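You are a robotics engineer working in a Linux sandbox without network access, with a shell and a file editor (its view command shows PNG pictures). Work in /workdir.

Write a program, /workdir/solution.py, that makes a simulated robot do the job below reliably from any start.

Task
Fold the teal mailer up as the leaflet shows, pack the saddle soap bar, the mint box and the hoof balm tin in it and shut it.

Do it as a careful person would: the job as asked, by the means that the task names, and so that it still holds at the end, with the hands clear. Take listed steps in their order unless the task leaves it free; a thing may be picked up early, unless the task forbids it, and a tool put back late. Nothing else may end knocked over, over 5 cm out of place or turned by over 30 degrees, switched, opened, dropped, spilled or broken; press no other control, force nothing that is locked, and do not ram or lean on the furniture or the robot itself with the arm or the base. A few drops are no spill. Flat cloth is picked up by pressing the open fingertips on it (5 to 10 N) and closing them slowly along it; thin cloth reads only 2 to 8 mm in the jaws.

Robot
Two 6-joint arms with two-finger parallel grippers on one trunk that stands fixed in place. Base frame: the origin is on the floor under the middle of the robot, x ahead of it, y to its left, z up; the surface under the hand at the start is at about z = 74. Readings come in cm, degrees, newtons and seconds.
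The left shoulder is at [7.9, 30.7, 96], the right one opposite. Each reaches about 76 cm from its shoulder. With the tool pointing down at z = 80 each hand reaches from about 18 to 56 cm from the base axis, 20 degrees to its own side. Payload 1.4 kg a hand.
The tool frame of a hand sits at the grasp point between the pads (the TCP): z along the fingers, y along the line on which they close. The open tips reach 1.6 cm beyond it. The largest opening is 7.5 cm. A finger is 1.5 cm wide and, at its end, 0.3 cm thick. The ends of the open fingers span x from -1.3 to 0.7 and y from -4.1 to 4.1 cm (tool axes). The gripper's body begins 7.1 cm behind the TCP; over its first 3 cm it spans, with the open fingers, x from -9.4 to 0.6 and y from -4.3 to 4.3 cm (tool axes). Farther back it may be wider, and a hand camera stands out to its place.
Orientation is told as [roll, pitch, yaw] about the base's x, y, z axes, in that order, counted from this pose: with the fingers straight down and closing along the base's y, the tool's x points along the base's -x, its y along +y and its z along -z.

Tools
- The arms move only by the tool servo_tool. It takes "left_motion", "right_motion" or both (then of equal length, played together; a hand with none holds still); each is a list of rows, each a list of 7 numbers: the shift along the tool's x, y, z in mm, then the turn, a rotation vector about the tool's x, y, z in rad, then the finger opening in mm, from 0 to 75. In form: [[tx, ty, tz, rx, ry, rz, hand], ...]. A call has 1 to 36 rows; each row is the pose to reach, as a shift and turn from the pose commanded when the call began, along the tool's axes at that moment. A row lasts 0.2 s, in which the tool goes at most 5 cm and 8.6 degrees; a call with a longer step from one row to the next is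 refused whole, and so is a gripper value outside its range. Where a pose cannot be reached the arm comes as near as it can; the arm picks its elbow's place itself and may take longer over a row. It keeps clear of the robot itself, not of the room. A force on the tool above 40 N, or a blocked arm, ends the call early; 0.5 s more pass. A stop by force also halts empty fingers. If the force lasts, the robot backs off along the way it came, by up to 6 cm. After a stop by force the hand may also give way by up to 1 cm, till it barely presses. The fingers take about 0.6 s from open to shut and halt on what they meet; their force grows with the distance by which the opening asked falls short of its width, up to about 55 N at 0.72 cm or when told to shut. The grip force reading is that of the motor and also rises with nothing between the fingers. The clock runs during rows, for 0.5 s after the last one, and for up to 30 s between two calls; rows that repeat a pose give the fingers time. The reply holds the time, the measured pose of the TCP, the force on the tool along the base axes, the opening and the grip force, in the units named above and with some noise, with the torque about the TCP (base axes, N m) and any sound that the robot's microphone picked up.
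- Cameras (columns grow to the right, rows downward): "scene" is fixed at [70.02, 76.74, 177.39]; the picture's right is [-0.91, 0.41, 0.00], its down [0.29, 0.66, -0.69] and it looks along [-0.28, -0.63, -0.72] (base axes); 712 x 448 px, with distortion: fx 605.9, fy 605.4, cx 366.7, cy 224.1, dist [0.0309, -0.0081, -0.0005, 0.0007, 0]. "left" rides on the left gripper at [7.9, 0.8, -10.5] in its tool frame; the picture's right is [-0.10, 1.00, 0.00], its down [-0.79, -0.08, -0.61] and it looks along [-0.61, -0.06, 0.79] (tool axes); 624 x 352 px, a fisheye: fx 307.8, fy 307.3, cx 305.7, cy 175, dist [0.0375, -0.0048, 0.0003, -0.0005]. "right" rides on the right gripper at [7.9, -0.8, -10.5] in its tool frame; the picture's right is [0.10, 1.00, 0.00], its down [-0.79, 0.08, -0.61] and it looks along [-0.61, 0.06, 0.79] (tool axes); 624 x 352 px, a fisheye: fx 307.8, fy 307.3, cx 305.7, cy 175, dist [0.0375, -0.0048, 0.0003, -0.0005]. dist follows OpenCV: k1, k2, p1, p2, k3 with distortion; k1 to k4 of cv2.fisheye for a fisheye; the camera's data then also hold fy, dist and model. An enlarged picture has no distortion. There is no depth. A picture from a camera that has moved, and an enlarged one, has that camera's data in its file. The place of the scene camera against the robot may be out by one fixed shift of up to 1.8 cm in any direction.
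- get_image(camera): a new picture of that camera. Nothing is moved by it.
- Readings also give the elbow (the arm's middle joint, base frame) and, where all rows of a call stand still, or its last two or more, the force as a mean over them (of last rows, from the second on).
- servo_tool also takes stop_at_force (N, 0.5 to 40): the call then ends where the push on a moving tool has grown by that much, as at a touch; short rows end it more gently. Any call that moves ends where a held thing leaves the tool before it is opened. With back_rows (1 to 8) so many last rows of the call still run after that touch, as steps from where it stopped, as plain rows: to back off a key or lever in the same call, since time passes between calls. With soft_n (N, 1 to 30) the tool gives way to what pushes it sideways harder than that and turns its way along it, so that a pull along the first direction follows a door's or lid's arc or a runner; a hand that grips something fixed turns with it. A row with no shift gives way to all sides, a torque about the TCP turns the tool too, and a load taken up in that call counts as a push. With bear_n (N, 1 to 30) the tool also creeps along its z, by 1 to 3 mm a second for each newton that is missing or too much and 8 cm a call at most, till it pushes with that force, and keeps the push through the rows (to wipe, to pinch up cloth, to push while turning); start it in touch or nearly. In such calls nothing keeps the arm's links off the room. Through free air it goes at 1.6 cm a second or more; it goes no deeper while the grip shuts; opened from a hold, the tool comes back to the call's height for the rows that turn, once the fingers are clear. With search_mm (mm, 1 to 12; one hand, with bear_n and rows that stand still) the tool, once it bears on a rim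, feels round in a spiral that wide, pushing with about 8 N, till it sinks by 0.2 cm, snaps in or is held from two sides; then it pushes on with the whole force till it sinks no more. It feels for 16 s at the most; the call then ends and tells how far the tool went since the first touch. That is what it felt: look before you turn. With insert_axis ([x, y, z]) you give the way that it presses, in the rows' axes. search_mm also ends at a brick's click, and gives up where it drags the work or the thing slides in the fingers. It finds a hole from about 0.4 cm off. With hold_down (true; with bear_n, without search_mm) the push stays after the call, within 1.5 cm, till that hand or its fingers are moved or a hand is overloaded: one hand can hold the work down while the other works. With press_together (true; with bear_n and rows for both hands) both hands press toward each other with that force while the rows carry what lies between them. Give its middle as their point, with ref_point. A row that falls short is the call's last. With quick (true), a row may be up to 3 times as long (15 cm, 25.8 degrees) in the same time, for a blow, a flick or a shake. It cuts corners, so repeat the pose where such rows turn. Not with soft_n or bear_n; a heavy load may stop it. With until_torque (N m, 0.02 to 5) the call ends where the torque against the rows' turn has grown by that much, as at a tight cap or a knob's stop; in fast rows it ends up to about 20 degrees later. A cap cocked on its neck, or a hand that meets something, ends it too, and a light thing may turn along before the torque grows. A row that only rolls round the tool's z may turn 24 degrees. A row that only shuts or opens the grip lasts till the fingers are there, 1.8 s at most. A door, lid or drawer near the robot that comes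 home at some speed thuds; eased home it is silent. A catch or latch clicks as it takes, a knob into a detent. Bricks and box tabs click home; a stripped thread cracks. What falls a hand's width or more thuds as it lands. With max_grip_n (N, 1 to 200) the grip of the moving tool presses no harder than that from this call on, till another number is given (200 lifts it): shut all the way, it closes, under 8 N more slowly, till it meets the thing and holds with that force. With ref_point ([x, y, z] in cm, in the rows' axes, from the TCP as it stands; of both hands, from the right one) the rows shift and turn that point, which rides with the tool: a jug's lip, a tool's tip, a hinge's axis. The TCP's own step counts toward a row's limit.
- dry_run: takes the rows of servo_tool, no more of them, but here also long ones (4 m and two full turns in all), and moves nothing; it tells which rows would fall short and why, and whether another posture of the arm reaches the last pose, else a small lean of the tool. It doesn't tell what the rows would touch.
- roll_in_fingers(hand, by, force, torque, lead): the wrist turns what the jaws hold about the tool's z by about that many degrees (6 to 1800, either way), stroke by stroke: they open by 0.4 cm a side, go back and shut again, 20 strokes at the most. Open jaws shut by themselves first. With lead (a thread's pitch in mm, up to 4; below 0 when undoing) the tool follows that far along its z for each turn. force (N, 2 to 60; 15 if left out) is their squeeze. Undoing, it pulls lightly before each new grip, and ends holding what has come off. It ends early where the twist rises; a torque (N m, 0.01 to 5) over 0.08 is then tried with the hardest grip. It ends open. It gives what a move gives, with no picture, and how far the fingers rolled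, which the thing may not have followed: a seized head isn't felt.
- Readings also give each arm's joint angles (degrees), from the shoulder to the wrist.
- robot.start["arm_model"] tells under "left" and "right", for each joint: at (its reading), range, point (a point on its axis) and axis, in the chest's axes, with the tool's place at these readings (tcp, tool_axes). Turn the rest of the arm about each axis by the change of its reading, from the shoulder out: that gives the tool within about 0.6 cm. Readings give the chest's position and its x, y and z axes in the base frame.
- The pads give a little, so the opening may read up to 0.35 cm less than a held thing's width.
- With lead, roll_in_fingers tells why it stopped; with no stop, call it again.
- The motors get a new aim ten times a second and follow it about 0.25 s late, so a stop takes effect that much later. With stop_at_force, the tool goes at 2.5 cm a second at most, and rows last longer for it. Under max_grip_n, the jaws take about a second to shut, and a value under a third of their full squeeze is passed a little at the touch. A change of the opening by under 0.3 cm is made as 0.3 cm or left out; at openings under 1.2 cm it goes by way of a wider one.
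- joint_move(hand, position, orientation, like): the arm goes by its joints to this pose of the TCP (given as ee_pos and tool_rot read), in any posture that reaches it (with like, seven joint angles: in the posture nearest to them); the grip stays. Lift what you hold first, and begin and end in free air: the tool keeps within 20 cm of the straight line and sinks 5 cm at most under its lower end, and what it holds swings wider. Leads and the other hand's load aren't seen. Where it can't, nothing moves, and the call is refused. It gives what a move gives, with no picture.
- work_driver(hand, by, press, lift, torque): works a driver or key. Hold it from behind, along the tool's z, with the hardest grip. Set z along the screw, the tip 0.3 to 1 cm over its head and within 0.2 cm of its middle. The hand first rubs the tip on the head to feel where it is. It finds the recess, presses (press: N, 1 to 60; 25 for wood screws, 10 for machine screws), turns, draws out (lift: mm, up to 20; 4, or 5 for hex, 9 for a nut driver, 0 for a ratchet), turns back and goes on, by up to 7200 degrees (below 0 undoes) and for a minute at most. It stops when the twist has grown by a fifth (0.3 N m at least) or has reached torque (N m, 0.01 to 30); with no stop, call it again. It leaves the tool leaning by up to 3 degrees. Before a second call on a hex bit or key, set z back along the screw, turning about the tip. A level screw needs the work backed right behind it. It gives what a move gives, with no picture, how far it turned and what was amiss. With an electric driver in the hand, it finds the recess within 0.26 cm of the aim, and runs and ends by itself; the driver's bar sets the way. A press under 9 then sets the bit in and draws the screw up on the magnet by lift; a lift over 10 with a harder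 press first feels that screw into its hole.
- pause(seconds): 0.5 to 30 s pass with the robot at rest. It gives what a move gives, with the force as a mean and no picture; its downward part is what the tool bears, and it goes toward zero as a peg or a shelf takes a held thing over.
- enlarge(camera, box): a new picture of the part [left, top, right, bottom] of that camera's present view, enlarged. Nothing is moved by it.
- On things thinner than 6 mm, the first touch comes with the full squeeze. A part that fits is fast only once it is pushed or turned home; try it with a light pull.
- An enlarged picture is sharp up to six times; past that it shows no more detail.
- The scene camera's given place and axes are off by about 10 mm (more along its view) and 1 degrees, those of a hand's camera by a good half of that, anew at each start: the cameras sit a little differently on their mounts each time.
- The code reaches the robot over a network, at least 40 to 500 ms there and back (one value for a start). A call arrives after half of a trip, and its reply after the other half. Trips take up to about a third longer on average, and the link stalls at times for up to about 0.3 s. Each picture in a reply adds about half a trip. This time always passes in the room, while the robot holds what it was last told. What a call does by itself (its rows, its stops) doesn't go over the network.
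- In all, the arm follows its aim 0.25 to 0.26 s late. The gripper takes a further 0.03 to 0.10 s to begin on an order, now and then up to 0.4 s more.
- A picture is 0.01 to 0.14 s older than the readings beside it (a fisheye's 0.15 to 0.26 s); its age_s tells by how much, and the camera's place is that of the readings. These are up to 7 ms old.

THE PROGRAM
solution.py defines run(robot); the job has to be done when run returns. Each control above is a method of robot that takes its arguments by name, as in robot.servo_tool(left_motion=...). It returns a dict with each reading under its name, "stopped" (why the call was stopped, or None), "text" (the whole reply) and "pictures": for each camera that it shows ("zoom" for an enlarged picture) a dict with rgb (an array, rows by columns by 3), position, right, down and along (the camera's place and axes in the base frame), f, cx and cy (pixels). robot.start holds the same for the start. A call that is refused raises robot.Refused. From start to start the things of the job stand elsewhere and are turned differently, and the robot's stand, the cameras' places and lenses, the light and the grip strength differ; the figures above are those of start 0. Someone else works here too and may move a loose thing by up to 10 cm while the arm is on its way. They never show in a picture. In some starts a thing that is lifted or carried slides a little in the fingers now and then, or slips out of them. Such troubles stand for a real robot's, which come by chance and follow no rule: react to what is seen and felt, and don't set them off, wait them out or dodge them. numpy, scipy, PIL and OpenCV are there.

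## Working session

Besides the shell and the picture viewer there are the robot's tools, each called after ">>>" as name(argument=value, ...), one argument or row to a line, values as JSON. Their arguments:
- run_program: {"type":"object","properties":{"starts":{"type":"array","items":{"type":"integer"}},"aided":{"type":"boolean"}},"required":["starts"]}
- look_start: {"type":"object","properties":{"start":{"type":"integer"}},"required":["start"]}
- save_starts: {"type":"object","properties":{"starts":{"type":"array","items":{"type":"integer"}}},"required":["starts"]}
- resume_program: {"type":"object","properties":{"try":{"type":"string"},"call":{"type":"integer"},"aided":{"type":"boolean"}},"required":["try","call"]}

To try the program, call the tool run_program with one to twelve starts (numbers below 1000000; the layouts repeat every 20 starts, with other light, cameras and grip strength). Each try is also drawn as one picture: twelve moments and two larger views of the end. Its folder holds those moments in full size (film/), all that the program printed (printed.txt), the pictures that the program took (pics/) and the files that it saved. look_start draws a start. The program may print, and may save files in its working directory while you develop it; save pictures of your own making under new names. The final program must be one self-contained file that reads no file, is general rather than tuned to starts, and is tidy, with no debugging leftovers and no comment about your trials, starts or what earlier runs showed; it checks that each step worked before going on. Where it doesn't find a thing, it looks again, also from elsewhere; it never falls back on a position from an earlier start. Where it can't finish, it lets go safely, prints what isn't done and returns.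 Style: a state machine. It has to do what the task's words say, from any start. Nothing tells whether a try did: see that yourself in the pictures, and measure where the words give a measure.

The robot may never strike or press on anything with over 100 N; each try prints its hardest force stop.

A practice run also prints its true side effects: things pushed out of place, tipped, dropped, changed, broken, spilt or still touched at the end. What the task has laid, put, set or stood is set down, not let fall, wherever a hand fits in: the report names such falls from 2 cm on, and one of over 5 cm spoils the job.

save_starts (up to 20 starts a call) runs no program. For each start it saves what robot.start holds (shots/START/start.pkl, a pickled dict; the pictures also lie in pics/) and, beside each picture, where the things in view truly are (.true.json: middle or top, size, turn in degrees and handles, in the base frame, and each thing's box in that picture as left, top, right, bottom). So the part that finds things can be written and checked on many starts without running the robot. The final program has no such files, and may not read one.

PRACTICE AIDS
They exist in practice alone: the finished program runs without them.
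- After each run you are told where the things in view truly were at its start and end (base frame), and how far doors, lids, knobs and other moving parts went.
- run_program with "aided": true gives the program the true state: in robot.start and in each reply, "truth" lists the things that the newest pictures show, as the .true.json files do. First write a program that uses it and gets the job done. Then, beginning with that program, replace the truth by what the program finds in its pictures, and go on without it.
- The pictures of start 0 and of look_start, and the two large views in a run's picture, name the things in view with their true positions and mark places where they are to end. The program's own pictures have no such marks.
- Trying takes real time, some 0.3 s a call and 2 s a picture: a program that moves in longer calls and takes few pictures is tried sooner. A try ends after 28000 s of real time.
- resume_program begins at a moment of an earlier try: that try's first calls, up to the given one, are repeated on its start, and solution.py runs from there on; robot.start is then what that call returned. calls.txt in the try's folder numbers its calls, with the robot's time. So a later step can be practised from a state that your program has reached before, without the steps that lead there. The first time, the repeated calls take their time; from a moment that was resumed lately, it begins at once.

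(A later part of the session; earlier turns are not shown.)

```bash
cd /workdir && cat src/c_rig.py; cat dev/w.py; cat dev/o.py; cat dev/lg.sh dev/tr.sh dev/seq.sh
```

```text
# ---------------------------------------------------------------- motion

Pose = namedtuple('Pose', 'tip R gap push at', defaults=(0.0, np.zeros(3), TIP))
Pose.__doc__ = """Place of the point between the fingertips, attitude, opening, and the push on the work
with the point of the tool where it acts."""

ROW_SHIFT, ROW_TURN, ROWS_IN_CALL = 4.8, 8.2, 36


def between(a, b, part):
    R = rotvec(part * logrot(b.R @ a.R.T)) @ a.R
    return Pose(a.tip + part * (b.tip - a.tip), R, *(x + part * (y - x) for x, y in zip(a[2:], b[2:])))


def turn_between(a, b):
    return np.linalg.norm(logrot(a @ b.T))


def read_pose(reply, hand, gap):
    R = Rotation.from_euler('xyz', reply[hand + '_tool_rot'], degrees=True).as_matrix() @ DOWN
    return Pose(vec(*reply[hand + '_ee_pos']), R, gap)


class Hand(Arm):
    """Turns wanted poses and pushes into aims for the soft, sticky joints."""

    def __init__(self, hand, start):
        super().__init__(hand, start)
        self.name = hand
        self.take_over(start, min(start[hand + '_finger_gap'], 7.5))

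    def take_over(self, reply, gap):
        """Goes on from where the arm is read to be, as at the start and after a stop."""
        self.aim, self.lead = read_pose(reply, self.name, gap), np.zeros(6)
        self.recalibrated(reply)

    def recalibrated(self, reply):
        self.pose = self.measured(reply)._replace(gap=self.aim.gap)
        self.q = self.joints(self.pose)[0]

    def measured(self, reply):
        q = read_joints(reply, self.name)
        chain = forward(self.side, q + self.deviation(q, self.lead))
        return Pose(chain.tcp + chain.R @ TIP, chain.R, reply[self.name + '_finger_gap'])

    def joints(self, pose):
        return inverse(self.side, pose.tip - pose.R @ TIP, pose.R)

    def ease(self, *poses):
        """How easily all these poses are taken up; below 0, one is out of reach or too near the trunk."""
        solutions = [(*self.joints(pose), pose.gap) for pose in poses]
        return min(min(margin - 4, 5 * (trunk_clearance(self.side, q, gap) - 0.7)) for q, margin, gap in solutions)

    def sweep(self, pose, start=None):
        """A path to the pose that turns each joint evenly, and so stays within its range."""
        start = start or self.pose
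        chains = forward(self.side, np.linspace(self.joints(start)[0], self.joints(pose)[0], 9)[1:-1])
        gaps = np.linspace(start.gap, pose.gap, 9)[1:-1]
        return [Pose(tcp + R @ TIP, R, gap) for tcp, R, gap in zip(chains.tcp, chains.R, gaps)] + [pose]

    def aim_at(self, pose):
        """The pose of the TCP to ask for, so that the tool takes up this pose and pushes as it tells."""
        q = self.joints(pose)[0]
        self.lead = np.clip(self.lead + 6 * (q - self.q), -DEAD_BAND, DEAD_BAND)
        self.q, self.pose = q, pose
        chain = forward(self.side, q)
        give = joint_torques(chain, chain.tcp + chain.R @ pose.at, pose.push) / STIFFNESS
        q = np.clip(q - self.deviation(q, self.lead) + self.lead - DROOP + give, JOINT_LOW, JOINT_HIGH)
        tcp, R = forward(self.side, q)[:2]
        return Pose(tcp + max(0.3 - trunk_clearance(self.side, q, pose.gap), 0) * EX, R, pose.gap)

    def row(self, aim):
        shift, turn = self.aim.R.T @ (aim.tip - self.aim.tip), logrot(self.aim.R.T @ aim.R)
        return [*map(float, np.r_[10 * shift, np.radians(turn), np.clip(10 * aim.gap, 0, 75)])]


class Rig:
    """Both arms and their cameras."""

    def __init__(self, robot):
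        self.robot, self.reply = robot, robot.start
        self.hands = {hand: Hand(hand, robot.start) for hand in HANDS}
        self.clicked, self.laden, self.adrift = False, None, False

    def move(self, paths, speed=2.5, turn=5.0, rest=0, **options):
        """Takes each hand through its poses, in straight lines and in step with the other hand.
        speed and turn are per row of 0.2 s; rest rows at the end let the arm catch up."""
        legs = max(map(len, paths.values()))
        paths = {hand: [self.hands[hand].pose, *path] + path[-1:] * (legs - len(path)) for hand, path in paths.items()}
        steps = {hand: [] for hand in paths}
        for leg in range(legs):
            ends = {hand: path[leg:leg + 2] for hand, path in paths.items()}
            count = int(np.ceil(max(max(np.linalg.norm(b.tip - a.tip) / speed, turn_between(a.R, b.R) / turn,
                                        np.linalg.norm(b.push - a.push) / 2.5, abs(b.gap - a.gap) / speed / 2, 0.5)
                                    for a, b in ends.values())))
            for hand, (a, b) in ends.items():
                steps[hand] += [between(a, b, (i + 1) / count) for i in range(count)]
        self.play({hand: poses + poses[-1:] * rest for hand, poses in steps.items()}, **options)

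    def play(self, steps, **options):
        if any(self.hands[hand].joints(pose)[1] < -1 for hand, poses in steps.items() for pose in poses):
            raise Setback('a pose is out of reach')
        aims = [{hand: self.hands[hand].aim_at(pose) for hand, pose in zip(steps, poses)}
                for poses in zip(*steps.values())]
        while aims:
            aims = self.send(aims, options)

    def send(self, aims, options):
        """Sends as many of the aims as fit into one call and gives those that are still to go."""
        before = {hand: arm.aim for hand, arm in self.hands.items()}
        rows, last = [], before
        for aim in aims:
            count = 1 + int(max(max(np.linalg.norm(pose.tip - last[hand].tip) / ROW_SHIFT,
                                    turn_between(pose.R, last[hand].R) / ROW_TURN) for hand, pose in aim.items()))
            rows += [{hand: between(last[hand], pose, (i + 1) / count) for hand, pose in aim.items()}
                     for i in range(count)]
            last = aim
        sent = rows[:ROWS_IN_CALL]
        self.note(self.robot.servo_tool(**options, **{hand + '_motion': [self.hands[hand].row(row[hand]) for row in sent]
                                                      for hand in sent[0]}))
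        for hand, aim in sent[-1].items():
            self.hands[hand].aim = aim
        trouble = self.reply['stopped'] or ('short by' in self.reply['text'] and 'an arm fell short')
        if not trouble:
            return rows[ROWS_IN_CALL:]
        self.adrift = not self.reply['stopped']
        row = re.search(r'row (\d+)', trouble)
        if row and 'left the tool' in trouble and not self.laden:
            for hand, arm in self.hands.items():
                arm.aim = read_pose(self.reply, hand, arm.aim.gap)
            return [{**before, **aim} for aim in rows[min(int(row[1]), len(sent)) - 1:]]
        for arm in self.hands.values():
            arm.take_over(self.reply, arm.aim.gap)
        raise Setback(trouble)

    def note(self, reply):
        self.reply = reply
        self.clicked |= 'click' in reply['text'].lower()

    def regain(self):
        """After a row fell short the commanded pose is unknown; a move by joints sets it anew."""
        for hand, arm in self.hands.items():
            orientation = Rotation.from_matrix(arm.aim.R @ DOWN).as_euler('xyz', degrees=True)
            self.note(self.robot.joint_move(hand=hand, position=arm.aim.tip.tolist(), orientation=orientation.tolist(),
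                                            like=self.reply[hand + '_joint angles']))
        self.adrift = False

    def wait(self, seconds=0.5):
        self.note(self.robot.pause(seconds=seconds))

    def at(self, hand):
        return self.hands[hand].measured(self.reply)

    def view(self, hand, picture=None):
        picture = picture or self.robot.get_image(camera=hand)['pictures'][hand]
        arm = self.hands[hand]
        R = picture_axes(picture) @ arm.seat[1].T
        q = inverse(arm.side, picture['position'] - R @ arm.seat[0], R)[0]
        return View(hand, picture, q, arm.lead, arm.camera(q + arm.deviation(q, arm.lead)))
import io
ZOOM=(); WATCH=('lid','tuck','left wing','right wing'); STOP=None; SNAP=False; TRACE=(); FIRST=None; COUNT=None; QUIET=()
def dumps(obj):
    class P(pickle.Pickler):
        def persistent_id(s,o):
            if isinstance(o,Spy): return 'robot'
            if isinstance(o,type) and globals().get(o.__name__) is o: return o.__name__
    f=io.BytesIO(); P(f).dump(obj); return f.getvalue()
def loads(b,robot=None):
    class U(pickle.Unpickler):
        def persistent_load(s,n): return robot if n=='robot' else globals()[n]
    return U(io.BytesIO(b)).load()
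def pack_view(v): return dict(hand=v.hand,picture=dict(rgb=cv2.imencode('.png',v.rgb)[1],f=v.focal[0],fy=v.focal[1],cx=v.centre[0],cy=v.centre[1],dist=v.lens[:-1][::-1]),q=v.q,lead=v.lead,pose=(v.eye,v.axes))
def brief(m,seen=None): return f"M({m['x']:.1f},{m['y']:.1f},{m['yaw']:.0f}) "+' '.join(f"{abbr(k)}{'=' if seen is None or k in seen else '~'}{m[k]:.0f}" for k in NAMES[1:] if abs(m[k])>2.5)
class Dev(Job):
    off={k:0 for k in PLACE}; state=()
    @property
    def spy(s): return s.rig.robot
    def record(s,kind,views,**more):
        pickle.dump(dict(kind=kind,state=s.state,n=s.spy.n,views=[pack_view(v) for v in views],truth=s.spy.truth,seen=s.seen(views),off=s.off,mailer=s.mailer and s.mailer.values,**more),open(f'rec_{s.spy.n:03d}_{kind}.pkl','wb'))
    def seen(s,views): return {n for v in views for n in getattr(v,'names',())}
    def aided(s): return 'teal mailer' in s.spy.truth
    def fit_arms(s,blank,views):
        s.record('cal',views,blank=blank.values,arms={h:(a.errors,a.seat) for h,a in s.rig.hands.items()}); m=super().fit_arms(blank,views)
        if s.aided(): t=s.spy.mailer(); s.off={k:m[k]-t[k] for k in PLACE}
        print('  cal',len(s.sessions[-1][1]),'of',len(views),brief(m),'off',np.array(list(s.off.values()))); return m
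    def survey(s):
        super().survey(); print('  places',brief(s.plan.first),brief(s.plan.work),s.lead)
    lost=False
    def measure(s,views,expected):
        s.record('look',views); m,s.agreement=super().measure(views,expected); err=''
        if s.aided():
            t=s.spy.mailer(); seen={SHORT.get(n[12:]) for n in s.seen(views)}
            err=f"| {np.array([m[k]-t[k]-s.off[k] for k in PLACE])} "+' '.join(f'{abbr(k)}{m[k]-t[k]:+.0f}' for k in NAMES[1:] if k in seen and abs(m[k]-t[k])>5)
        print(f'  saw a{s.agreement:.2f}',brief(m),err); return m,s.agreement
    def find(s,item,views,boxed=False):
        s.record('find'+item.name[0],views,item=item.name,level=TABLE+CARD*boxed); t=s.spy.truth.get(item.name) if item.name in s.seen(views) else None
        spot=super().find(item,views,boxed)
        print('  find',item.name.split()[-2],spot and f'{(s.mailer.local(spot.centre) if boxed else spot.centre)[:2]} {spot.heading:.0f} f{spot.fit:.2f}',*(('err',spot.centre[:2]-t['centre'][:2]) if t and spot else ())); return spot
    def attempt(s,state):
        if STOP and state[0] in STOP: print('stop before',state); raise SystemExit
        s.done=getattr(s,'done',0)+1
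        if COUNT and s.done>COUNT: raise SystemExit
        s.state=state; print(f'{s.spy.n} t{s.spy.time:.0f}',*state); super().attempt(state)
        s.keep()
    def keep(s):
        for _,views in s.sessions:
            for v in views: [v.__dict__.pop(k,0) for k in list(v.__dict__) if getattr(v.__dict__[k],'size',0)>1000]
        s.rig.reply={k:v for k,v in s.rig.reply.items() if k not in('pictures','truth')}
        open(f'ck_{s.spy.n:03d}.pkl','wb').write(pickle.dumps(dict(n=s.spy.n,time=s.spy.time,job=dumps(s),truth=s.spy.truth,scene={k:v for k,v in s.spy.scene.items() if k!='rgb'})))
Rig.clicked=False
_view=Rig.view
def view(rig,hand,picture=None):
    v=_view(rig,hand,picture); v.names=list(getattr(rig.robot,'new',())); return v
Rig.view=view
_move=Rig.move
def move(rig,paths,**o):
    f=sys._getframe(1); names=[]
    while f: names.append((f.f_code.co_name,f.f_lineno)); f=f.f_back
    names=[n for n in names if n[0] not in('go','move')]; hit=[n for n in names if n[0] in TRACE]
    try: _move(rig,paths,**o)
    finally:
        if hit:
            m=JOB.mailer; n=rig.robot.n
            for h in HANDS:
                p,w=rig.at(h),rig.hands[h].pose; k=vec(SIDE[h],1,1)
                if h in paths or np.abs(p.tip-w.tip).max()>.6: print(f"    {n} {names[0][0]} {h[0]}{'' if h in paths else '(idle)'} tip={(m.local(p.tip)*k).round(1)} e={((p.tip-w.tip)@m.R*k).round(1)} dR={(logrot(p.R@w.R.T)@m.R).round(0)} g={p.gap:.2f}")
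            if SNAP and hit[0][0] not in QUIET:
                new={}
                if SNAP is True or 'z' in SNAP: zoom(rig.robot,m,*ZOOM); new.update(rig.robot.new)
                for h in HANDS:
                    if SNAP is not True and h[0] in SNAP: rig.robot.get_image(camera=h); new.update(rig.robot.new)
                t=new.get('teal mailer'); print('       ',t and f"M({t['centre'][0]},{t['centre'][1]},{t['centre'][2]},{t['yaw']:.0f})",' '.join(f"{abbr(SHORT[n[12:]])}={t['now']:.0f}" for n,t in new.items() if SHORT.get(n[12:]) in WATCH))
Rig.move=move
def zoom(spy,m,at=(0,3,5),half=17):
    c=spy.scene; d=m.world(at)-c['position']; z=d@c['along']; u=c['cx']+c['f']*(d@c['right'])/z; v=c['cy']+c['f']*(d@c['down'])/z; r=half*c['f']/z
    spy.enlarge(camera='scene',box=[int(b) for b in (max(0,u-r*1.5),max(0,v-r),min(712,u+r*1.5),min(448,v+r))])
def begin(robot):
    if not CHECKPOINTS: return Dev(Spy(robot))
    D=[pickle.loads(zlib.decompress(base64.b64decode(c))) for c in CHECKPOINTS]; J=[(d,loads(d['job'],Spy(robot,d['n']))) for d in D]
    d,job=min(J,key=lambda j:abs(j[1].rig.reply['time']-robot.start['time'])); spy=job.rig.robot; spy.scene=d['scene']
    if spy.truth or 'truth' in robot.start: spy.truth=d['truth']
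    job.spots={next((i for i in ITEMS if i.name==k),k):v for k,v in job.spots.items()}; job.done=0; job.tries.clear(); return job
@logged
def run(robot):
    global JOB
    JOB=job=begin(robot)
    try:
        if FIRST: FIRST(job)
        job.run(); print(f'end {job.spy.n} t{job.spy.time:.0f}')
    except SystemExit: pass
TRACE=('roll_side','lock_side','palm_side','bend_front_wall'); QUIET=('clasp','pinch','tilt'); SNAP='z'; ZOOM=((0,1,5),13); WATCH=('back','front','right outer','right top','right inner','right back ear','left back ear','left outer','left top','left inner','right front ear','left front ear')
STOP=('pack',)
#!/bin/bash
# lg.sh RUN_startN [from] [to]: compact log
awk -v a=${2:-0} -v b=${3:-9999} '/^[0-9]+ t[0-9]+ /{n=$1} n>=a && n<=b' /workdir/runs/$1/log.txt | sed "s/ \['.*//; s/ \[\".*//; s/[lr][fb]e=\(89\|9[01]\) //g; s/[lr][oti]=90 //g; s/front=\(89\|9[01]\) //; s/back=\(89\|9[01]\) //; s/ [lr]t+[6-9] [lr]i-[6-9]//g; s/  */ /g; s/; the commanded pose is now the measured one//" | cut -c1-${W:-200}
#!/bin/bash
# tr.sh RUN_startN: trace with the truth on the same line
python3 - "$1" <<'P'
import sys,re
out=[]
for l in open(f'/workdir/runs/{sys.argv[1]}/log.txt'):
    l=l.rstrip()
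    if l.startswith('       ') and out: out[-1]+=' | '+' '.join(sorted(l.split()))
    else: out.append(re.sub(r"; the commanded.*|\['stopped.*",'',l))
print('\n'.join(re.sub(r' +',' ',re.sub(r'(?<=\d)\.(?=[ \]])','',o))[:210] for o in out))
P
#!/bin/bash
# seq.sh RUN: state sequences after front_wall
for r in /workdir/runs/$1_start*; do echo "== ${r##*start}: $(awk '/^[0-9]+ t[0-9]+ /{printf "%s%s ",$3,($3=="pack"||$3=="park")?"":(" " substr($4,1,1)); st=$3; h=substr($4,1,1)} /click/{printf "[c] "} /^[a-zN].*( - |done)/{printf "<%s> ",substr($0,index($0," - ")+3,44)} /saw/{o=""; n=split(st=="ears"?("back," h "fe," h "be"):st=="back_upright"?"back":st=="tuck"?"tuck,lw,rw":(st~/wing/)?(h "w"):"",K,","); for(i=1;i<=n;i++) if(match($0," " K[i] "=[-0-9]+")) o=o (o?",":"") substr($0,RSTART+length(K[i])+2,RLENGTH-length(K[i])-2); if(o) printf "(%s) ",o}' $r/log.txt | sed 's/back_upright/up/g; s/square_wing/sq/g; s/survey //; s/calibrate/cal/; s/_wall//g; s/  */ /g')"; done
```

```bash
cd /workdir && sed -n 330,580p src/f_job.py
```

```text
        self.tip_base(lead)
        self.let_go(other, 4)
        self.hold(other, 6.5, 0.3, 23, 3, (-35, 10 - 5 * cramped))
        self.raise_back_wall(lead)
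        self.let_go(other, 8)
        self.go(lead, Pose(vec(21, 8, 12), tool(20, (-45, 10)), 7.5))
        self.look({'front': 18, 'back': 42, f'{lead} wing': 14})

    def back_wall(self):
        """The wall has to stay fully upright: if it leans out, its ears will stand in the side walls' way."""
        lead, other = self.lead, OTHER[self.lead]
        self.go(lead, Pose(vec(23, 5, 14), tool(50, (-48, 5)), 7.5))
        self.hold(other, 5.5, -1.5, 22, 4, (-38, 12))
        self.bend_back_wall(lead, 15 + 3 * self.tries['back_wall',])
        self.let_go(other, 8)
        self.look({'back': 88, 'lid': -40, 'left back ear': -39, 'right back ear': -39})

    def front_wall(self):
        lead, other = self.lead, OTHER[self.lead]
        self.go(lead, Pose(vec(17, -10, 10), tool(85, (-38, 8))))
        self.hold(other, 5.5, 1.8, 19, 5)
        self.bend_front_wall(lead, 8 + 4 * self.tries['front_wall',])
        self.let_go(other, 10)
        self.look({'front': 87, 'left front ear': -14, 'right front ear': -14})

    def ears(self, hand):
        other, due = OTHER[hand], [wall for wall in ('front', 'back') if self.mailer[f'{hand} {wall} ear'] < EAR_IN]
        self.go(hand, Pose(vec(22, -2, 11), tool(10, (-48, 0))))
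        self.clasp(other)
        self.mailer = self.mailer.but({'front': 90})
        for wall in due:
            self.fold_ear(hand, wall)
        self.go(hand, Pose(vec(22, 0, 12), tool(30, (-40, 0))))
        self.unclasp(other)
        self.look({'front': 84, 'back': min(self.mailer['back'], 72), **{f'{hand} {wall} ear': 96 for wall in due}})

    def back_upright(self):
        """On a wall that leans out, an ear folds poorly and stands too high for the side wall to roll over it."""
        hand = max(self.lead, OTHER[self.lead], key=lambda hand: min(self.mailer[f'{hand} back ear'], 60))
        self.go(hand, Pose(vec(22, 4, 11), tool(10, (-48, 10))))
        self.clasp(OTHER[hand])
        self.right_back_wall(hand)
        self.go(hand, Pose(vec(22, 4, 12), tool(30, (-40, 0))))
        self.unclasp(OTHER[hand])
        self.look({'back': 86})

    def side(self, hand):
        other = OTHER[hand]
        self.go(hand, Pose(vec(22, -1, 11), tool(10, (-48, 10))))
        self.clasp(other)
        self.roll_side(hand)
        if self.curl(hand) > HALF_ROLLED:
            self.palm_side(hand)
            self.unclasp(hand, 7.5)
            self.unclasp(other)
        else:
            self.unclasp(other)
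            self.go(other, Pose(vec(22, -3, 14), tool(0, (-25, 15)), 5))
            self.lock_side(hand)
            self.unclasp(hand, 7.5)
        self.tries['lock', hand] = 0
        self.look({'front': 88, 'back': 88, **{f'{hand} {part}': 90 for part in ('outer', 'top', 'inner', 'front ear', 'back ear')}})

    def lock(self, hand):
        self.go(OTHER[hand], ASIDE)
        if self.tries['lock', hand] > 1:
            self.seat_tab(hand)
        if not self.rig.clicked:
            self.press_ridge(hand)
        self.look()

    def tuck(self):
        """One hand holds the lid upright while the other folds the tuck flap and the wing on its side."""
        holder = min(HANDS, key=lambda hand: (self.mailer[f'{hand} wing'] > 40, SIDE[hand] * (self.mailer['y'] + 1.5) < 0))
        other = OTHER[holder]
        self.go(holder, Pose(vec(24, 3, 15), tool(45, (-45, 0)), 7.5))
        self.clasp(other, force=12, height=3, opening=4)
        self.clasp_lid(holder)
        self.unclasp(other)
        self.go(other, Pose(vec(12, 1, 24), tool(80, (-45, 12)), 4.5))
        if self.mailer['tuck'] < 80:
            self.fold_tuck(other, 117 + 7 * self.tries['tuck',])
        else:
            self.unbend_tuck(other)
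        self.go(other, Pose(vec(16, 1, 21), tool(50, (-55, 10))))
        if self.mailer[f'{other} wing'] < 84:
            self.go(other, Pose(vec(20, 7, 16), tool(10, (-65, 10))))
            self.fold_wing(other, 156, 0.7)
        self.stand_lid(holder)
        self.unclasp(holder)
        self.look({'lid': -4, 'tuck': 74, f'{other} wing': 92})

    def wing(self, hand):
        other = OTHER[hand]
        self.go(hand, Pose(vec(24, 7, 15), tool(30, (-60, 10))))
        self.clasp(other, force=14, height=3, opening=4)
        lean, unbent = -self.mailer['lid'], self.mailer[f'{hand} wing'] < 40
        self.fold_wing(hand, 170, np.interp(lean, (6, 18), (2.45, 1.65)), 0.35 + 5.2 * sind(max(lean - 6, 0)) * unbent)
        self.unclasp(other)
        self.look({f'{hand} wing': 88})

    def square_wing(self, hand):
        self.go(OTHER[hand], ASIDE)
        self.ease_wing(hand)
        self.look({f'{hand} wing': 89})

    def over_lid(self):
        """Brings the nearer hand over the lid and the other one aside."""
        hand = 'right' if self.mailer['y'] < 1.5 else 'left'
        self.go(OTHER[hand], ASIDE)
        self.go(hand, Pose(vec(14, 0, 23), tool(70, (-40, 10)), 6))
        return hand

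    def close(self):
        hand = self.over_lid()
        self.take_lid(hand)
        self.lower_lid(hand)
        self.press_lid(hand, 12)
        self.look(SHUT)

    def press(self):
        hand = self.over_lid()
        self.go(hand, self.pressing_lid(self.opening() + 25, 0))
        self.go(hand, self.pressing_lid(self.opening(), 2), speed=0.8)
        self.press_lid(hand, 12 + 3 * self.tries['press',])
        self.look(SHUT)

    # ------------------------------------------------------------ packing

    def locate(self, item, hand=None):
        """Looks for a thing with this hand's camera, and then from one place after another till it is seen well."""
        self.spots.pop(item, None)
        spot, views = hand and self.find(item, [self.rig.view(hand)]), []
        for pose in SURVEY[:4]:
            if spot and spot.fit > 0.6:
                break
            self.both(pose, SQUARE, rest=5)
            views += [self.rig.view(hand) for hand in HANDS]
            spot = self.find(item, views) or spot
        if not spot:
            raise Setback(f'the {item.name} is not in sight')
        self.spots[item] = spot
        return spot

    def look_closely(self, item, grasp, tolerance):
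        """Whether the hand's camera finds the thing where the grasp expects it (None: nowhere); and the grasp set right."""
        found = self.find(item, [self.rig.view(grasp.hand)])
        if not found:
            return None, grasp
        shift, self.spots[item] = found.centre - self.spots[item].centre, found
        turn = wrap(found.heading - grasp.heading, 180) if item.length > item.width else 0
        return bool(np.linalg.norm(shift) < tolerance and abs(turn) < 12), grasp._replace(heading=grasp.heading + turn)

    def pick(self, item, leans=LEANS):
        """Finds the thing and takes it once a close look agrees. If no grip fits, the mailer's lid is first
        drawn from over it, or else it is slid within reach."""
        misses = 0
        self.both(ASIDE)
        for _ in range(7):
            spot, around = self.spots.get(item) or self.locate(item), self.around(item)
            grasp, (x, y, _) = around.grasp(item, spot, leans), self.mailer.local(spot.centre)
            if grasp is None and self.mailer['front'] > 60 and self.at_work_place() and abs(x) < 19 and 3 < y < 28:
                self.shift(self.mailer.but({'y': self.mailer['y'] + np.copysign(np.clip(22 - abs(x), 8, 16), x)}))
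                self.both(ASIDE)
                continue
            if grasp is None:
                self.locate(item, self.carrier.fetch(item, spot, around.slide(item, spot, leans), around,
                                                     lambda hand: self.find(item, [self.rig.view(hand)])))
                continue
            self.carrier.hover(grasp, spot, around)
            agreed, grasp = self.look_closely(item, grasp, 2.0)
            if agreed is None and misses < 2:
                misses += 1
                self.locate(item)
            elif agreed is not False:       # from low down the sheen may hide its colour; the grip will tell
                self.carrier.reach_round(grasp, self.spots[item])
                agreed, grasp = self.look_closely(item, grasp, 1.2)
                if agreed is not False:
                    spot = self.spots.pop(item)
                    self.carrier.take(item, grasp, spot)
                    return grasp, spot
                self.carrier.back_off(grasp.hand)
        raise Setback(f'the {item.name} could not be taken')

    def park(self, name):
        item = next(item for item in ITEMS if item.name == name)
        if item not in self.spots:
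            self.locate(item)
        if self.in_the_way(item):
            self.set_aside(item, *self.pick(item))

    def set_aside(self, item, grasp, spot):
        goal = self.plan.parking_place(item, spot, self.others(item), self.flat(), 49 + min(grasp.lean, 15) / 3)
        grasp = grasp._replace(heading=bearing(grasp.hand, goal))
        self.carrier.carry(item, grasp, goal, self.around())
        self.carrier.set_down(item, grasp, goal)
        self.locate(item, grasp.hand)
        self.both(ASIDE)

    def pack(self, name):
        """The boxes go in side by side against the back wall, and the tin beside them, on the side that it comes from."""
        item = next(item for item in ITEMS if item.name == name)
        tin = item.length == item.width
        if not self.tin_hand:
            self.tin_hand = hand_for((self.spots.get(ITEMS[-1]) or self.locate(ITEMS[-1])).centre)
        side = SIDE[self.tin_hand]
        if self.tries['pack', name] > 1 and self.check_packed(item, self.tin_hand):
            return
        if tin:
            self.make_room(self.tin_hand)
        grasp, spot = self.pick(item, LEANS[:2] if tin else LEANS)
        if not self.at_work_place():
            return self.set_aside(item, grasp, spot)
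        hand, mailer = grasp.hand, self.mailer
        grasp = grasp._replace(heading=mailer['yaw'] + 90 + 90 * side * tin)
        slot, beside = mailer.world(side * item.slot * EX), mailer.world(vec(19 * SIDE[hand], -1, 0))
        self.carrier.carry(item, grasp, beside, self.around())
        self.check_in_place(OTHER[hand])
        self.rig.move({hand: [over(place, grasp, HEIGHT + 1.8, 0) for place in (beside, slot)]}, rest=4)
        self.carrier.set_down(item, grasp, slot, CARD, mailer.R @ (-0.8 * side * EX if tin else 1.1 * EY))
        self.check_packed(item, hand)

    def check_packed(self, item, hand):
        """Looks into the box from above, and then at the mailer."""
        self.go(OTHER[hand], ASIDE)
        self.go(hand, Pose(vec(2, -1.5, 15), tool(0, (0, 8)), 7.5), rest=4)
        view = self.rig.view(hand)
        self.look()
        if self.find(item, [view], True):
            self.packed.add(item.name)
        return item.name in self.packed

    def make_room(self, hand):
        """Opens the fingers between the side wall and the boxes, which slides these together and away from it."""
        def pose(z, inner, outer):
            return Pose(vec((inner + outer) / 2, 1.1, z), tool(0, (0, 15)), outer - inner)

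        self.go(OTHER[hand], ASIDE)
        self.go(hand, pose(10, 4.9, 6.1))
        self.go(hand, pose(1, 4.9, 6.1), speed=1.5, rest=1)
        self.go(hand, pose(1, 2.2, 7), speed=0.3, rest=2)
        self.go(hand, pose(1, 3, 6.6), pose(11, 3, 6.6), speed=1.5)


def run(robot):
    Job(robot).run()
```

```bash
cd /workdir && dev/tr.sh 143_start122 | awk '/^225 t/,0' | head -70; ls runs/143_start122 | head -50; ls runs/143_start122/pics | sed -n 1,200p | tr '\n' ' '
```

```text
225 t621 side right
side right
 231 raise_side r tip=[22.4 -0.5 7.5] e=[ 0 -0.5 -0.5] dR=[-1 -1 0] g=7.49 | M(39.2,-0.4,74.2,-90) back=90 front=90 lbe=94 lfe=97 li=0 lo=0 lt=0 rfe=96 ri=0 ro=1 rt=0
 233 raise_side r tip=[22.4 0.2 4 ] e=[0.1 0.2 0 ] dR=[-0 -0 -0] g=7.49 | M(39.2,-0.4,74.2,-90) back=90 front=90 lbe=94 lfe=97 lo=0 lt=0 rbe=89 rfe=96 ri=0 ro=1 rt=0
 235 tilt l tip=[ 4.4 -5.4 2.1] e=[ 0.3 -0 -0.2] dR=[-0 1 -0] g=0.19 | M(39.2,0.0,74.8,-90) back=90 front=89 lbe=94 lfe=97 li=0 lo=4 lt=0 rfe=96 ri=0 ro=1 rt=0
 237 raise_side r tip=[17.3 -0.2 3.9] e=[-0.1 -0.2 -0 ] dR=[-0 -0 0] g=7.49 | M(39.2,0.0,74.9,-90) back=90 front=89 lbe=94 lfe=97 lo=4 lt=0 rbe=89 rfe=96 ri=0 ro=1 rt=0
 239 raise_side l tip=[ 4.1 -5.2 1.6] e=[ 0.1 0.2 -0.2] dR=[0 1 0] g=0.19 | M(39.3,-0.7,74.2,-90) back=90 front=89 lbe=94 lfe=97 lo=1 lt=0 rbe=89 rfe=96 ri=3 ro=7 rt=3
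 241 raise_side r tip=[ 7.5 -0 13 ] e=[-0.2 -0 -0.1] dR=[-0 -0 -0] g=7.49 | M(39.3,-0.7,74.2,-90) back=90 front=89 lbe=94 lfe=97 lo=1 rbe=90 rfe=96 ri=7 ro=90 rt=9
 243 raise_side r tip=[ 6.7 0 12.6] e=[ 0 0 -0.2] dR=[-0 -0 -1] g=7.49 | M(39.3,-0.7,74.1,-90) back=90 front=89 lbe=94 lfe=97 lo=1 rbe=90 rfe=96 ri=12 ro=90 rt=21
 245 raise_side r tip=[22.1 0.6 10.5] e=[ 0.3 0.6 -0 ] dR=[ 1 -1 -1] g=7.49 | M(39.3,-0.7,74.2,-90) back=90 front=89 lbe=94 lfe=97 lo=1 lt=0 rfe=96 ri=1 ro=48 rt=7
 247 roll_side r tip=[21.9 -0.6 5.4] e=[-0.1 -0.6 -0.3] dR=[-0 0 0] g=3.38 | M(39.3,-0.7,74.2,-90) back=90 front=89 lbe=94 lfe=97 lo=1 lt=0 rbe=89 rfe=96 ri=1 ro=48 rt=7
 249 roll_side r tip=[ 9.4 -0.5 7.8] e=[-0.2 -0.5 0.1] dR=[-1 0 1] g=3.38 | M(39.3,-0.7,74.2,-90) back=90 front=89 lbe=94 lfe=97 lo=1 rbe=90 rfe=96 ri=7 ro=90 rt=15
 251 roll_side r tip=[ 8.5 -0.2 6.7] e=[ 0.1 -0.2 2.2] dR=[-1 1 0] g=2.17 | M(39.4,-0.6,74.1,-90) back=90 front=89 lbe=94 lfe=97 lo=1 rbe=104 rfe=105 ri=10 ro=91 rt=67
 255 lock_side r tip=[6.4 2 6.1] e=[-2 2 3.1] dR=[5 3 1] g=3.99 | M(41.2,1.1,74.2,-89) back=90 front=88 lfe=97 li=0 rbe=89 rfe=95 ri=21 ro=87 rt=91
 257 lock_side r tip=[10 1.7 4.9] e=[0.4 1.7 2.8] dR=[ 4 -2 0] g=2.24 | M(41.3,-0.4,79.2,-89) back=90 front=88 li=-4 lt=-4 rbe=89 rfe=89 ri=66 ro=89 rt=96
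 ! 259 stopped in row 8 (right hand): the held thing left the tool
 260 lock_side r tip=[10 1.2 1.9] e=[1 1.2 0.1] dR=[ 3 -1 -2] g=0.68 | M(40.0,-2.9,83.3,-80) back=88 front=88 lbe=94 lfe=97 rbe=89 rfe=89 ri=101 ro=90 rt=79
 saw a0.13 M(43.1,-5.9,-69) front=66 back=107 lid=-39 tuck=5 lfe=26 lw=41 lo=56 li=12 rfe=90 rbe=90 rw=-28 ro=91 ri=39 | [ 5.24 -6.01 2.44] front-21 back+19 lid+10 tuck+5 lfe-71 lbe-94 lw+40 lo+55 li+12 rt-81
 saw a0.10 M(44.4,-2.1,-143) front=115 back=116 lid=6 lfe=100 lbe=95 lo=89 lt=5 rfe=95 rbe=100 rw=64 ro=90 rt=50 ri=105 | [ 6.51 -2.26 -71.84] front+28 back+28 lid+55 lo+89 rfe+6 rt-30
 saw a0.12 M(42.6,-6.3,-67) front=85 back=97 lid=-24 tuck=-12 lfe=84 lbe=85 lw=32 lo=90 lt=-7 li=-7 rfe=90 rbe=90 rw=-44 ro=93 rt=10 ri=34 | [ 4.73 -6.46 4.54] back+9 lid+26 tuck-12 lfe-12 lbe-9 lw+31 lo+89 lt-
 saw a0.13 M(43.4,-7.0,-57) front=80 back=95 lid=-26 tuck=-9 lfe=88 lbe=11 lw=22 lo=84 lt=-3 li=-4 rfe=90 rbe=95 rw=-8 ro=99 rt=19 ri=14 | [ 5.53 -7.11 14.11] front-7 back+7 lid+23 tuck-9 lfe-9 lbe-83 lw+21 lo+
 saw a0.10 M(43.0,-5.4,-70) front=61 back=105 lid=-35 lfe=36 lbe=-10 lw=28 lo=54 lt=7 rfe=-4 rbe=88 rw=-41 ro=88 rt=16 ri=21 | [ 5.1 -5.54 0.62] front-26 back+17 lid+15 lfe-61 lbe-104 lw+28 lo+53 lt+7 rfe-93 rw
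 saw a0.11 M(43.5,-7.1,-53) front=83 back=89 lid=-16 tuck=-14 lfe=80 lbe=80 lw=17 lo=85 lt=-10 li=-9 rfe=90 rbe=93 rw=-11 ro=98 ri=39 | [ 5.65 -7.26 17.61] lid+33 tuck-14 lfe-17 lbe-14 lw+16 lo+84 lt-9 li-9 rw-
 setback: the mailer is not to be made out
275 t816 look
look
 saw a0.10 M(40.5,-5.3,-92) front=69 back=112 lid=-32 tuck=-12 lbe=20 lw=61 lo=48 lt=-3 li=-10 rbe=90 rw=22 ro=77 | [ 2.62 -5.38 -20.49] front-18 back+25 lid+17 lfe-95 lbe-74 lw+61 lo+47 li-9 rfe-89 rt-80
 saw a0.14 M(45.3,-2.9,-173) front=115 back=92 lid=8 tuck=10 lfe=100 lbe=60 lw=-36 lo=49 lt=9 li=7 rfe=90 rbe=55 rw=41 ro=71 rt=45 ri=94 | [ 7.43 -3.01 -101.89] front+28 lid+57 lbe-34 lw-37 lo+48 lt+9 li+7 rt-3
 saw a0.08 M(39.5,-5.6,-86) front=79 back=98 lid=-28 tuck=-22 lfe=5 lbe=25 lw=45 lo=60 lt=-3 li=-3 rbe=80 rw=43 ro=80 rt=60 ri=100 | [ 1.68 -5.76 -14.87] front-8 back+10 lid+21 tuck-22 lfe-92 lbe-69 lw+44 lo+59
 saw a0.10 M(44.6,-8.7,-47) front=60 back=84 tuck=-11 lfe=125 lbe=-6 lw=-5 lo=69 lt=4 li=5 rfe=-20 rbe=80 rw=36 ro=89 rt=17 ri=5 | [ 6.7 -8.86 24.18] front-28 lid+50 tuck-11 lfe+28 lbe-100 lw-6 lo+68 li+5 rfe-1
 saw a0.09 M(40.3,-5.4,-83) front=76 back=105 lid=-35 tuck=-21 lfe=7 lw=40 lo=58 lt=-4 li=-6 rfe=120 rbe=120 rw=41 ro=75 rt=65 ri=100 | [ 2.41 -5.49 -12.15] front-12 back+17 lid+15 tuck-21 lfe-90 lbe-94 lw+40 l
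 saw a0.12 M(47.3,-2.6,-194) front=58 back=101 lid=-9 tuck=-3 lbe=45 lw=3 lo=31 lt=6 li=6 rfe=95 rbe=-65 rw=-8 ro=52 rt=16 ri=12 | [ 9.39 -2.7 -122.45] front-30 back+13 lid+40 lfe-97 lbe-49 lo+30 lt+7 li+6 rfe+
 setback: the mailer is not to be made out
288 t933 look
look
 saw a0.08 M(40.6,-4.9,-88) front=70 back=118 lid=-31 tuck=-31 lbe=10 lw=37 lo=64 lt=-4 li=-11 rfe=90 rbe=90 rw=14 ro=76 rt=4 ri=44 | [ 2.73 -5.05 -16.63] front-17 back+31 lid+19 lfe-96 lbe-84 lw+37 lo+63 li-10
 saw a0.12 M(46.7,-3.8,-187) front=112 back=101 lid=-7 tuck=-5 lfe=85 lbe=127 lo=36 rfe=125 rbe=35 rw=12 ro=52 rt=25 ri=54 | [ 8.85 -3.93 -115.98] front+25 back+13 lid+42 lfe-12 lbe+33 lo+35 rfe+36 rt-55
 saw a0.11 M(40.1,-6.0,-84) front=77 back=100 lid=-24 tuck=-5 lfe=5 lbe=20 lw=41 lo=57 li=-4 rbe=70 rw=44 ro=85 rt=70 ri=90 | [ 2.29 -6.14 -12.53] front-10 back+12 lid+26 lfe-92 lbe-74 lw+40 lo+56 rfe-90 rw+19 
 saw a0.09 M(44.4,-8.0,-48) front=61 back=90 lid=-9 tuck=-8 lfe=125 lbe=-12 lw=-5 lo=72 li=4 rfe=-20 rbe=85 rw=4 ro=92 rt=19 | [ 6.52 -8.07 23.57] front-27 lid+40 tuck-8 lfe+28 lbe-106 lw-5 lo+71 rfe-109 rw-21 
 saw a0.11 M(41.7,-5.8,-83) front=64 back=106 lid=-29 tuck=-20 lfe=96 lbe=5 lw=38 lo=56 li=-3 rfe=93 rbe=85 rw=67 ro=89 | [ 3.82 -5.96 -11.72] front-24 back+18 lid+20 tuck-20 lbe-89 lw+37 lo+55 rw+43 rt-78
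 saw a0.10 M(45.6,-3.7,-185) front=50 back=95 lid=-6 tuck=8 lbe=130 lw=88 lo=37 lt=4 li=6 rfe=71 rbe=53 rw=36 ro=84 rt=4 ri=96 | [ 7.71 -3.82 -113.55] front-37 back+8 lid+43 tuck+8 lfe-97 lbe+36 lw+88 lo+36 li+
 setback: the mailer is not to be made out
301 t1050 look
look
 saw a0.09 M(40.0,-5.4,-90) front=71 back=110 lid=-26 tuck=-24 lbe=20 lw=58 lo=63 lt=-4 li=-8 rbe=90 rw=20 ro=77 ri=49 | [ 2.18 -5.53 -18.48] front-17 back+22 lid+23 lfe-97 lbe-74 lw+57 lo+62 li-8 rfe-89 rt-81
 saw a0.13 M(44.0,-2.1,-167) front=116 back=96 lid=5 tuck=-19 lfe=100 lbe=-70 lw=-40 lo=60 lt=5 rfe=87 rbe=90 rw=56 ro=78 rt=15 ri=90 | [ 6.15 -2.24 -95.83] front+29 back+8 lid+54 lbe-164 lw-40 lo+59 lt+6 rt-65
 saw a0.10 M(40.8,-7.3,-81) front=76 back=105 lid=-24 tuck=-23 lfe=12 lbe=10 lw=28 lo=52 rfe=90 rbe=90 rw=59 ro=85 rt=55 ri=100 | [ 2.94 -7.42 -9.89] front-11 back+17 lid+25 tuck-23 lfe-85 lbe-84 lw+28 lo+51 rw
 saw a0.09 M(42.8,-8.7,-54) front=61 back=97 lid=-25 tuck=-18 lfe=125 lbe=90 lw=6 lo=84 li=-8 rfe=95 rbe=90 rw=-10 ro=104 ri=-12 | [ 4.94 -8.85 17.23] front-26 back+9 lid+24 tuck-18 lfe+28 lw+6 lo+83 li-7 rfe+6
 saw a0.09 M(40.6,-6.0,-84) front=73 back=102 lid=-27 tuck=-18 lfe=4 lbe=20 lw=39 lo=59 li=-5 rfe=86 rbe=95 rw=48 ro=75 | [ 2.74 -6.07 -12.73] front-15 back+14 lid+22 tuck-18 lfe-93 lbe-74 lw+38 lo+58 rw+24 rt-
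 saw a0.14 M(46.0,-2.6,-184) front=53 back=106 lid=-5 tuck=-8 lbe=70 lw=-28 lo=39 li=4 rfe=89 rbe=52 rw=14 ro=60 rt=44 ri=99 | [ 8.14 -2.76 -113.12] front-34 back+18 lid+44 tuck-8 lfe-97 lbe-24 lw-28 lo+38 rw-1
 setback: the mailer is not to be made out
314 t1167 look
look
 saw a0.12 M(40.5,-4.7,-92) front=69 back=109 lid=-24 tuck=-22 lbe=20 lw=52 lo=48 lt=-8 li=-7 rbe=40 rw=16 ro=77 rt=60 ri=105 | [ 2.64 -4.81 -20.73] front-18 back+21 lid+25 lfe-95 lbe-74 lw+52 lo+47 lt-7 li-7 r
 saw a0.13 M(44.1,-2.4,-169) front=117 back=97 lid=-3 tuck=-20 lfe=100 lbe=-57 lw=-41 lo=82 li=15 rfe=83 rbe=90 rw=55 ro=80 ri=4 | [ 6.28 -2.5 -97.74] front+30 back+10 lid+46 lbe-151 lw-41 lo+81 li+16 rfe-7 rt-
 saw a0.13 M(43.8,-7.7,-56) front=53 back=96 lid=-24 tuck=-20 lfe=116 lbe=-5 lw=29 lo=73 rfe=90 rbe=90 rw=-4 ro=98 | [ 5.91 -7.79 14.97] front-35 back+9 lid+26 tuck-20 lfe+19 lbe-99 lw+29 lo+72 rw-28 rt-81
 saw a0.08 M(42.6,-7.1,-43) front=115 back=111 lid=-13 lfe=105 lbe=100 lw=49 lo=91 lt=87 li=96 rfe=90 rbe=90 ro=92 rt=95 ri=95 | [ 4.71 -7.23 28.21] front+28 back+23 lid+36 lfe+8 lbe+6 lw+49 lo+90 lt+88 li+96 r
 saw a0.08 M(40.2,-5.0,-83) front=77 back=97 lid=-23 tuck=-19 lfe=4 lbe=20 lw=51 lo=58 rfe=105 rbe=95 rw=42 ro=75 rt=65 ri=100 | [ 2.3 -5.14 -11.85] front-10 back+9 lid+26 tuck-19 lfe-93 lbe-74 lw+51 lo+57 rfe+
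 saw a0.14 M(46.8,-3.3,-185) front=63 back=99 lid=4 tuck=-9 lfe=104 lbe=59 lw=-22 lo=34 lt=4 rfe=77 rbe=31 rw=3 ro=53 rt=21 ri=32 | [ 8.93 -3.45 -114.02] front-25 back+11 lid+54 tuck-9 lfe+7 lbe-35 lw-22 lo+33 
 setback: the mailer is not to be made out
327 t1284 look
look
 saw a0.11 M(40.5,-6.0,-91) front=69 back=106 lid=-26 tuck=-13 lbe=30 lw=62 lo=60 lt=-6 li=-5 rbe=90 rw=35 ro=75 rt=5 ri=55 | [ 2.6 -6.13 -20.07] front-19 back+18 lid+23 lfe-95 lbe-64 lw+62 lo+59 lt-6 rfe-89 rt
 saw a0.12 M(44.2,-1.6,-168) front=53 back=89 lid=6 tuck=-20 lfe=15 lbe=-61 lw=-40 lo=65 rfe=72 rbe=66 rw=52 ro=78 rt=85 ri=101 | [ 6.32 -1.72 -96.93] front-35 lid+55 lfe-82 lbe-155 lw-40 lo+65 rfe-18 rt+5
 saw a0.14 M(40.8,-7.7,-68) front=89 back=94 lid=-19 tuck=-11 lfe=95 lbe=89 lw=15 lo=97 lt=-14 li=-16 rfe=100 rbe=95 rw=79 ro=91 rt=6 ri=37 | [ 2.96 -7.78 2.73] back+6 lid+30 tuck-11 lbe-5 lw+14 lo+96 lt-14 li-
 saw a0.11 M(44.3,-8.8,-49) front=65 back=88 lid=-10 tuck=-13 lfe=40 lbe=-7 lw=13 lo=71 li=6 rfe=90 rbe=85 rw=41 ro=92 rt=21 | [ 6.41 -8.94 21.6 ] front-22 lid+39 tuck-13 lfe-57 lbe-101 lw+12 lo+70 li+7 rw+17 r
 saw a0.09 M(40.0,-5.8,-83) front=79 back=95 lid=-25 tuck=-13 lfe=109 lbe=25 lw=52 lo=63 lt=-4 li=-9 rfe=87 rbe=90 rw=51 ro=76 rt=65 ri=105 | [ 2.19 -5.91 -11.73] front-9 back+7 lid+24 tuck-13 lfe+12 lbe-69 lw+
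 saw a0.15 M(46.8,-3.1,-185) front=53 back=97 tuck=-3 lbe=70 lw=-18 lo=30 lt=6 li=9 rfe=76 rbe=32 rw=5 ro=53 rt=22 ri=29 | [ 8.96 -3.19 -114.17] front-34 back+9 lid+51 lfe-97 lbe-24 lw-18 lo+30 lt+7 li+9 rfe-14
 setback: the mailer is not to be made out
340 t1402 look
calls.txt
ck_016.pkl
ck_030.pkl
ck_040.pkl
ck_083.pkl
ck_112.pkl
ck_122.pkl
ck_139.pkl
ck_157.pkl
ck_177.pkl
ck_191.pkl
ck_211.pkl
ck_225.pkl
ck_275.pkl
ck_288.pkl
ck_301.pkl
ck_314.pkl
ck_327.pkl
ck_340.pkl
ck_353.pkl
ck_366.pkl
ck_379.pkl
ck_392.pkl
ck_405.pkl
ck_418.pkl
ck_431.pkl
film
film.png
log.txt
pics
printed.txt
rec_015_cal.pkl
rec_016_findh.pkl
rec_016_findm.pkl
rec_016_finds.pkl
rec_019_findh.pkl
rec_021_findh.pkl
rec_029_findh.pkl
rec_040_look.pkl
rec_079_cal.pkl
rec_083_look.pkl
rec_112_look.pkl
rec_122_look.pkl
rec_139_look.pkl
rec_157_look.pkl
rec_177_look.pkl
rec_191_look.pkl
rec_211_look.pkl
rec_225_look.pkl
rec_268_look.pkl
000_left.json 000_left.png 000_right.json 000_right.png 000_scene.json 000_scene.png 002_left.json 002_left.png 003_right.json 003_right.png 006_left.json 006_left.png 007_right.json 007_right.png 009_left.json 009_left.png 010_right.json 010_right.png 014_left.json 014_left.png 015_right.json 015_right.png 017_left.json 017_left.png 018_right.json 018_right.png 024_right.json 024_right.png 027_right.json 027_right.png 037_right.json 037_right.png 051_left.json 051_left.png 052_right.json 052_right.png 056_left.json 056_left.png 059_left.json 059_left.png 061_left.json 061_left.png 064_left.json 064_left.png 066_left.json 066_left.png 069_left.json 069_left.png 071_left.json 071_left.png 074_left.json 074_left.png 076_left.json 076_left.png 080_right.json 080_right.png 082_right.json 082_right.png 085_right.json 085_right.png 087_right.json 087_right.png 090_right.json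 090_right.png 092_right.json 092_right.png 094_right.json 094_right.png 097_right.json 097_right.png 099_right.json 099_right.png 104_left.json 104_left.png 105_right.json 105_right.png 140_left.json 140_left.png 141_right.json 141_right.png 152_left.json 152_left.png 153_right.json 153_right.png 172_left.json 172_left.png 173_right.json 173_right.png 179_zoom.json 179_zoom.png 181_zoom.json 181_zoom.png 183_zoom.json 183_zoom.png 186_zoom.json 186_zoom.png 189_zoom.json 189_zoom.png 193_left.json 193_left.png 194_right.json 194_right.png 215_left.json 215_left.png 216_right.json 216_right.png 231_left.json 231_left.png 232_right.json 232_right.png 253_left.json 253_left.png 254_right.json 254_right.png 268_left.json 268_left.png 269_right.json 269_right.png 277_zoom.json 277_zoom.png 279_zoom.json 279_zoom.png 281_zoom.json 281_zoom.png 283_zoom.json 283_zoom.png 285_zoom.json 285_zoom.png 287_zoom.json 287_zoom.png 289_zoom.json 289_zoom.png 292_zoom.json 292_zoom.png 294_zoom.json 294_zoom.png 296_zoom.json 296_zoom.png 298_zoom.json 298_zoom.png 302_zoom.json 302_zoom.png 304_zoom.json 304_zoom.png 307_zoom.json 307_zoom.png 311_left.json 311_left.png 312_right.json 312_right.png 314_left.json 314_left.png 315_right.json 315_right.png 318_left.json 318_left.png 319_right.json 319_right.png 321_left.json 321_left.png 322_right.json 322_right.png 326_left.json 326_left.png 327_right.json 327_right.png 329_left.json 329_left.png 330_right.json 330_right.png 333_left.json 333_left.png 334_right.json 334_right.png 336_left.json 336_left.png 337_right.json 337_right.png 341_left.json 341_left.png 342_right.json 342_right.png 344_left.json 344_left.png 345_right.json 345_right.png 347_left.json 347_left.png 348_right.json 348_right.png 351_left.json 351_left.png 352_right.json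 352_right.png 355_left.json 355_left.png 356_right.json 356_right.png 358_left.json 358_left.png 
```

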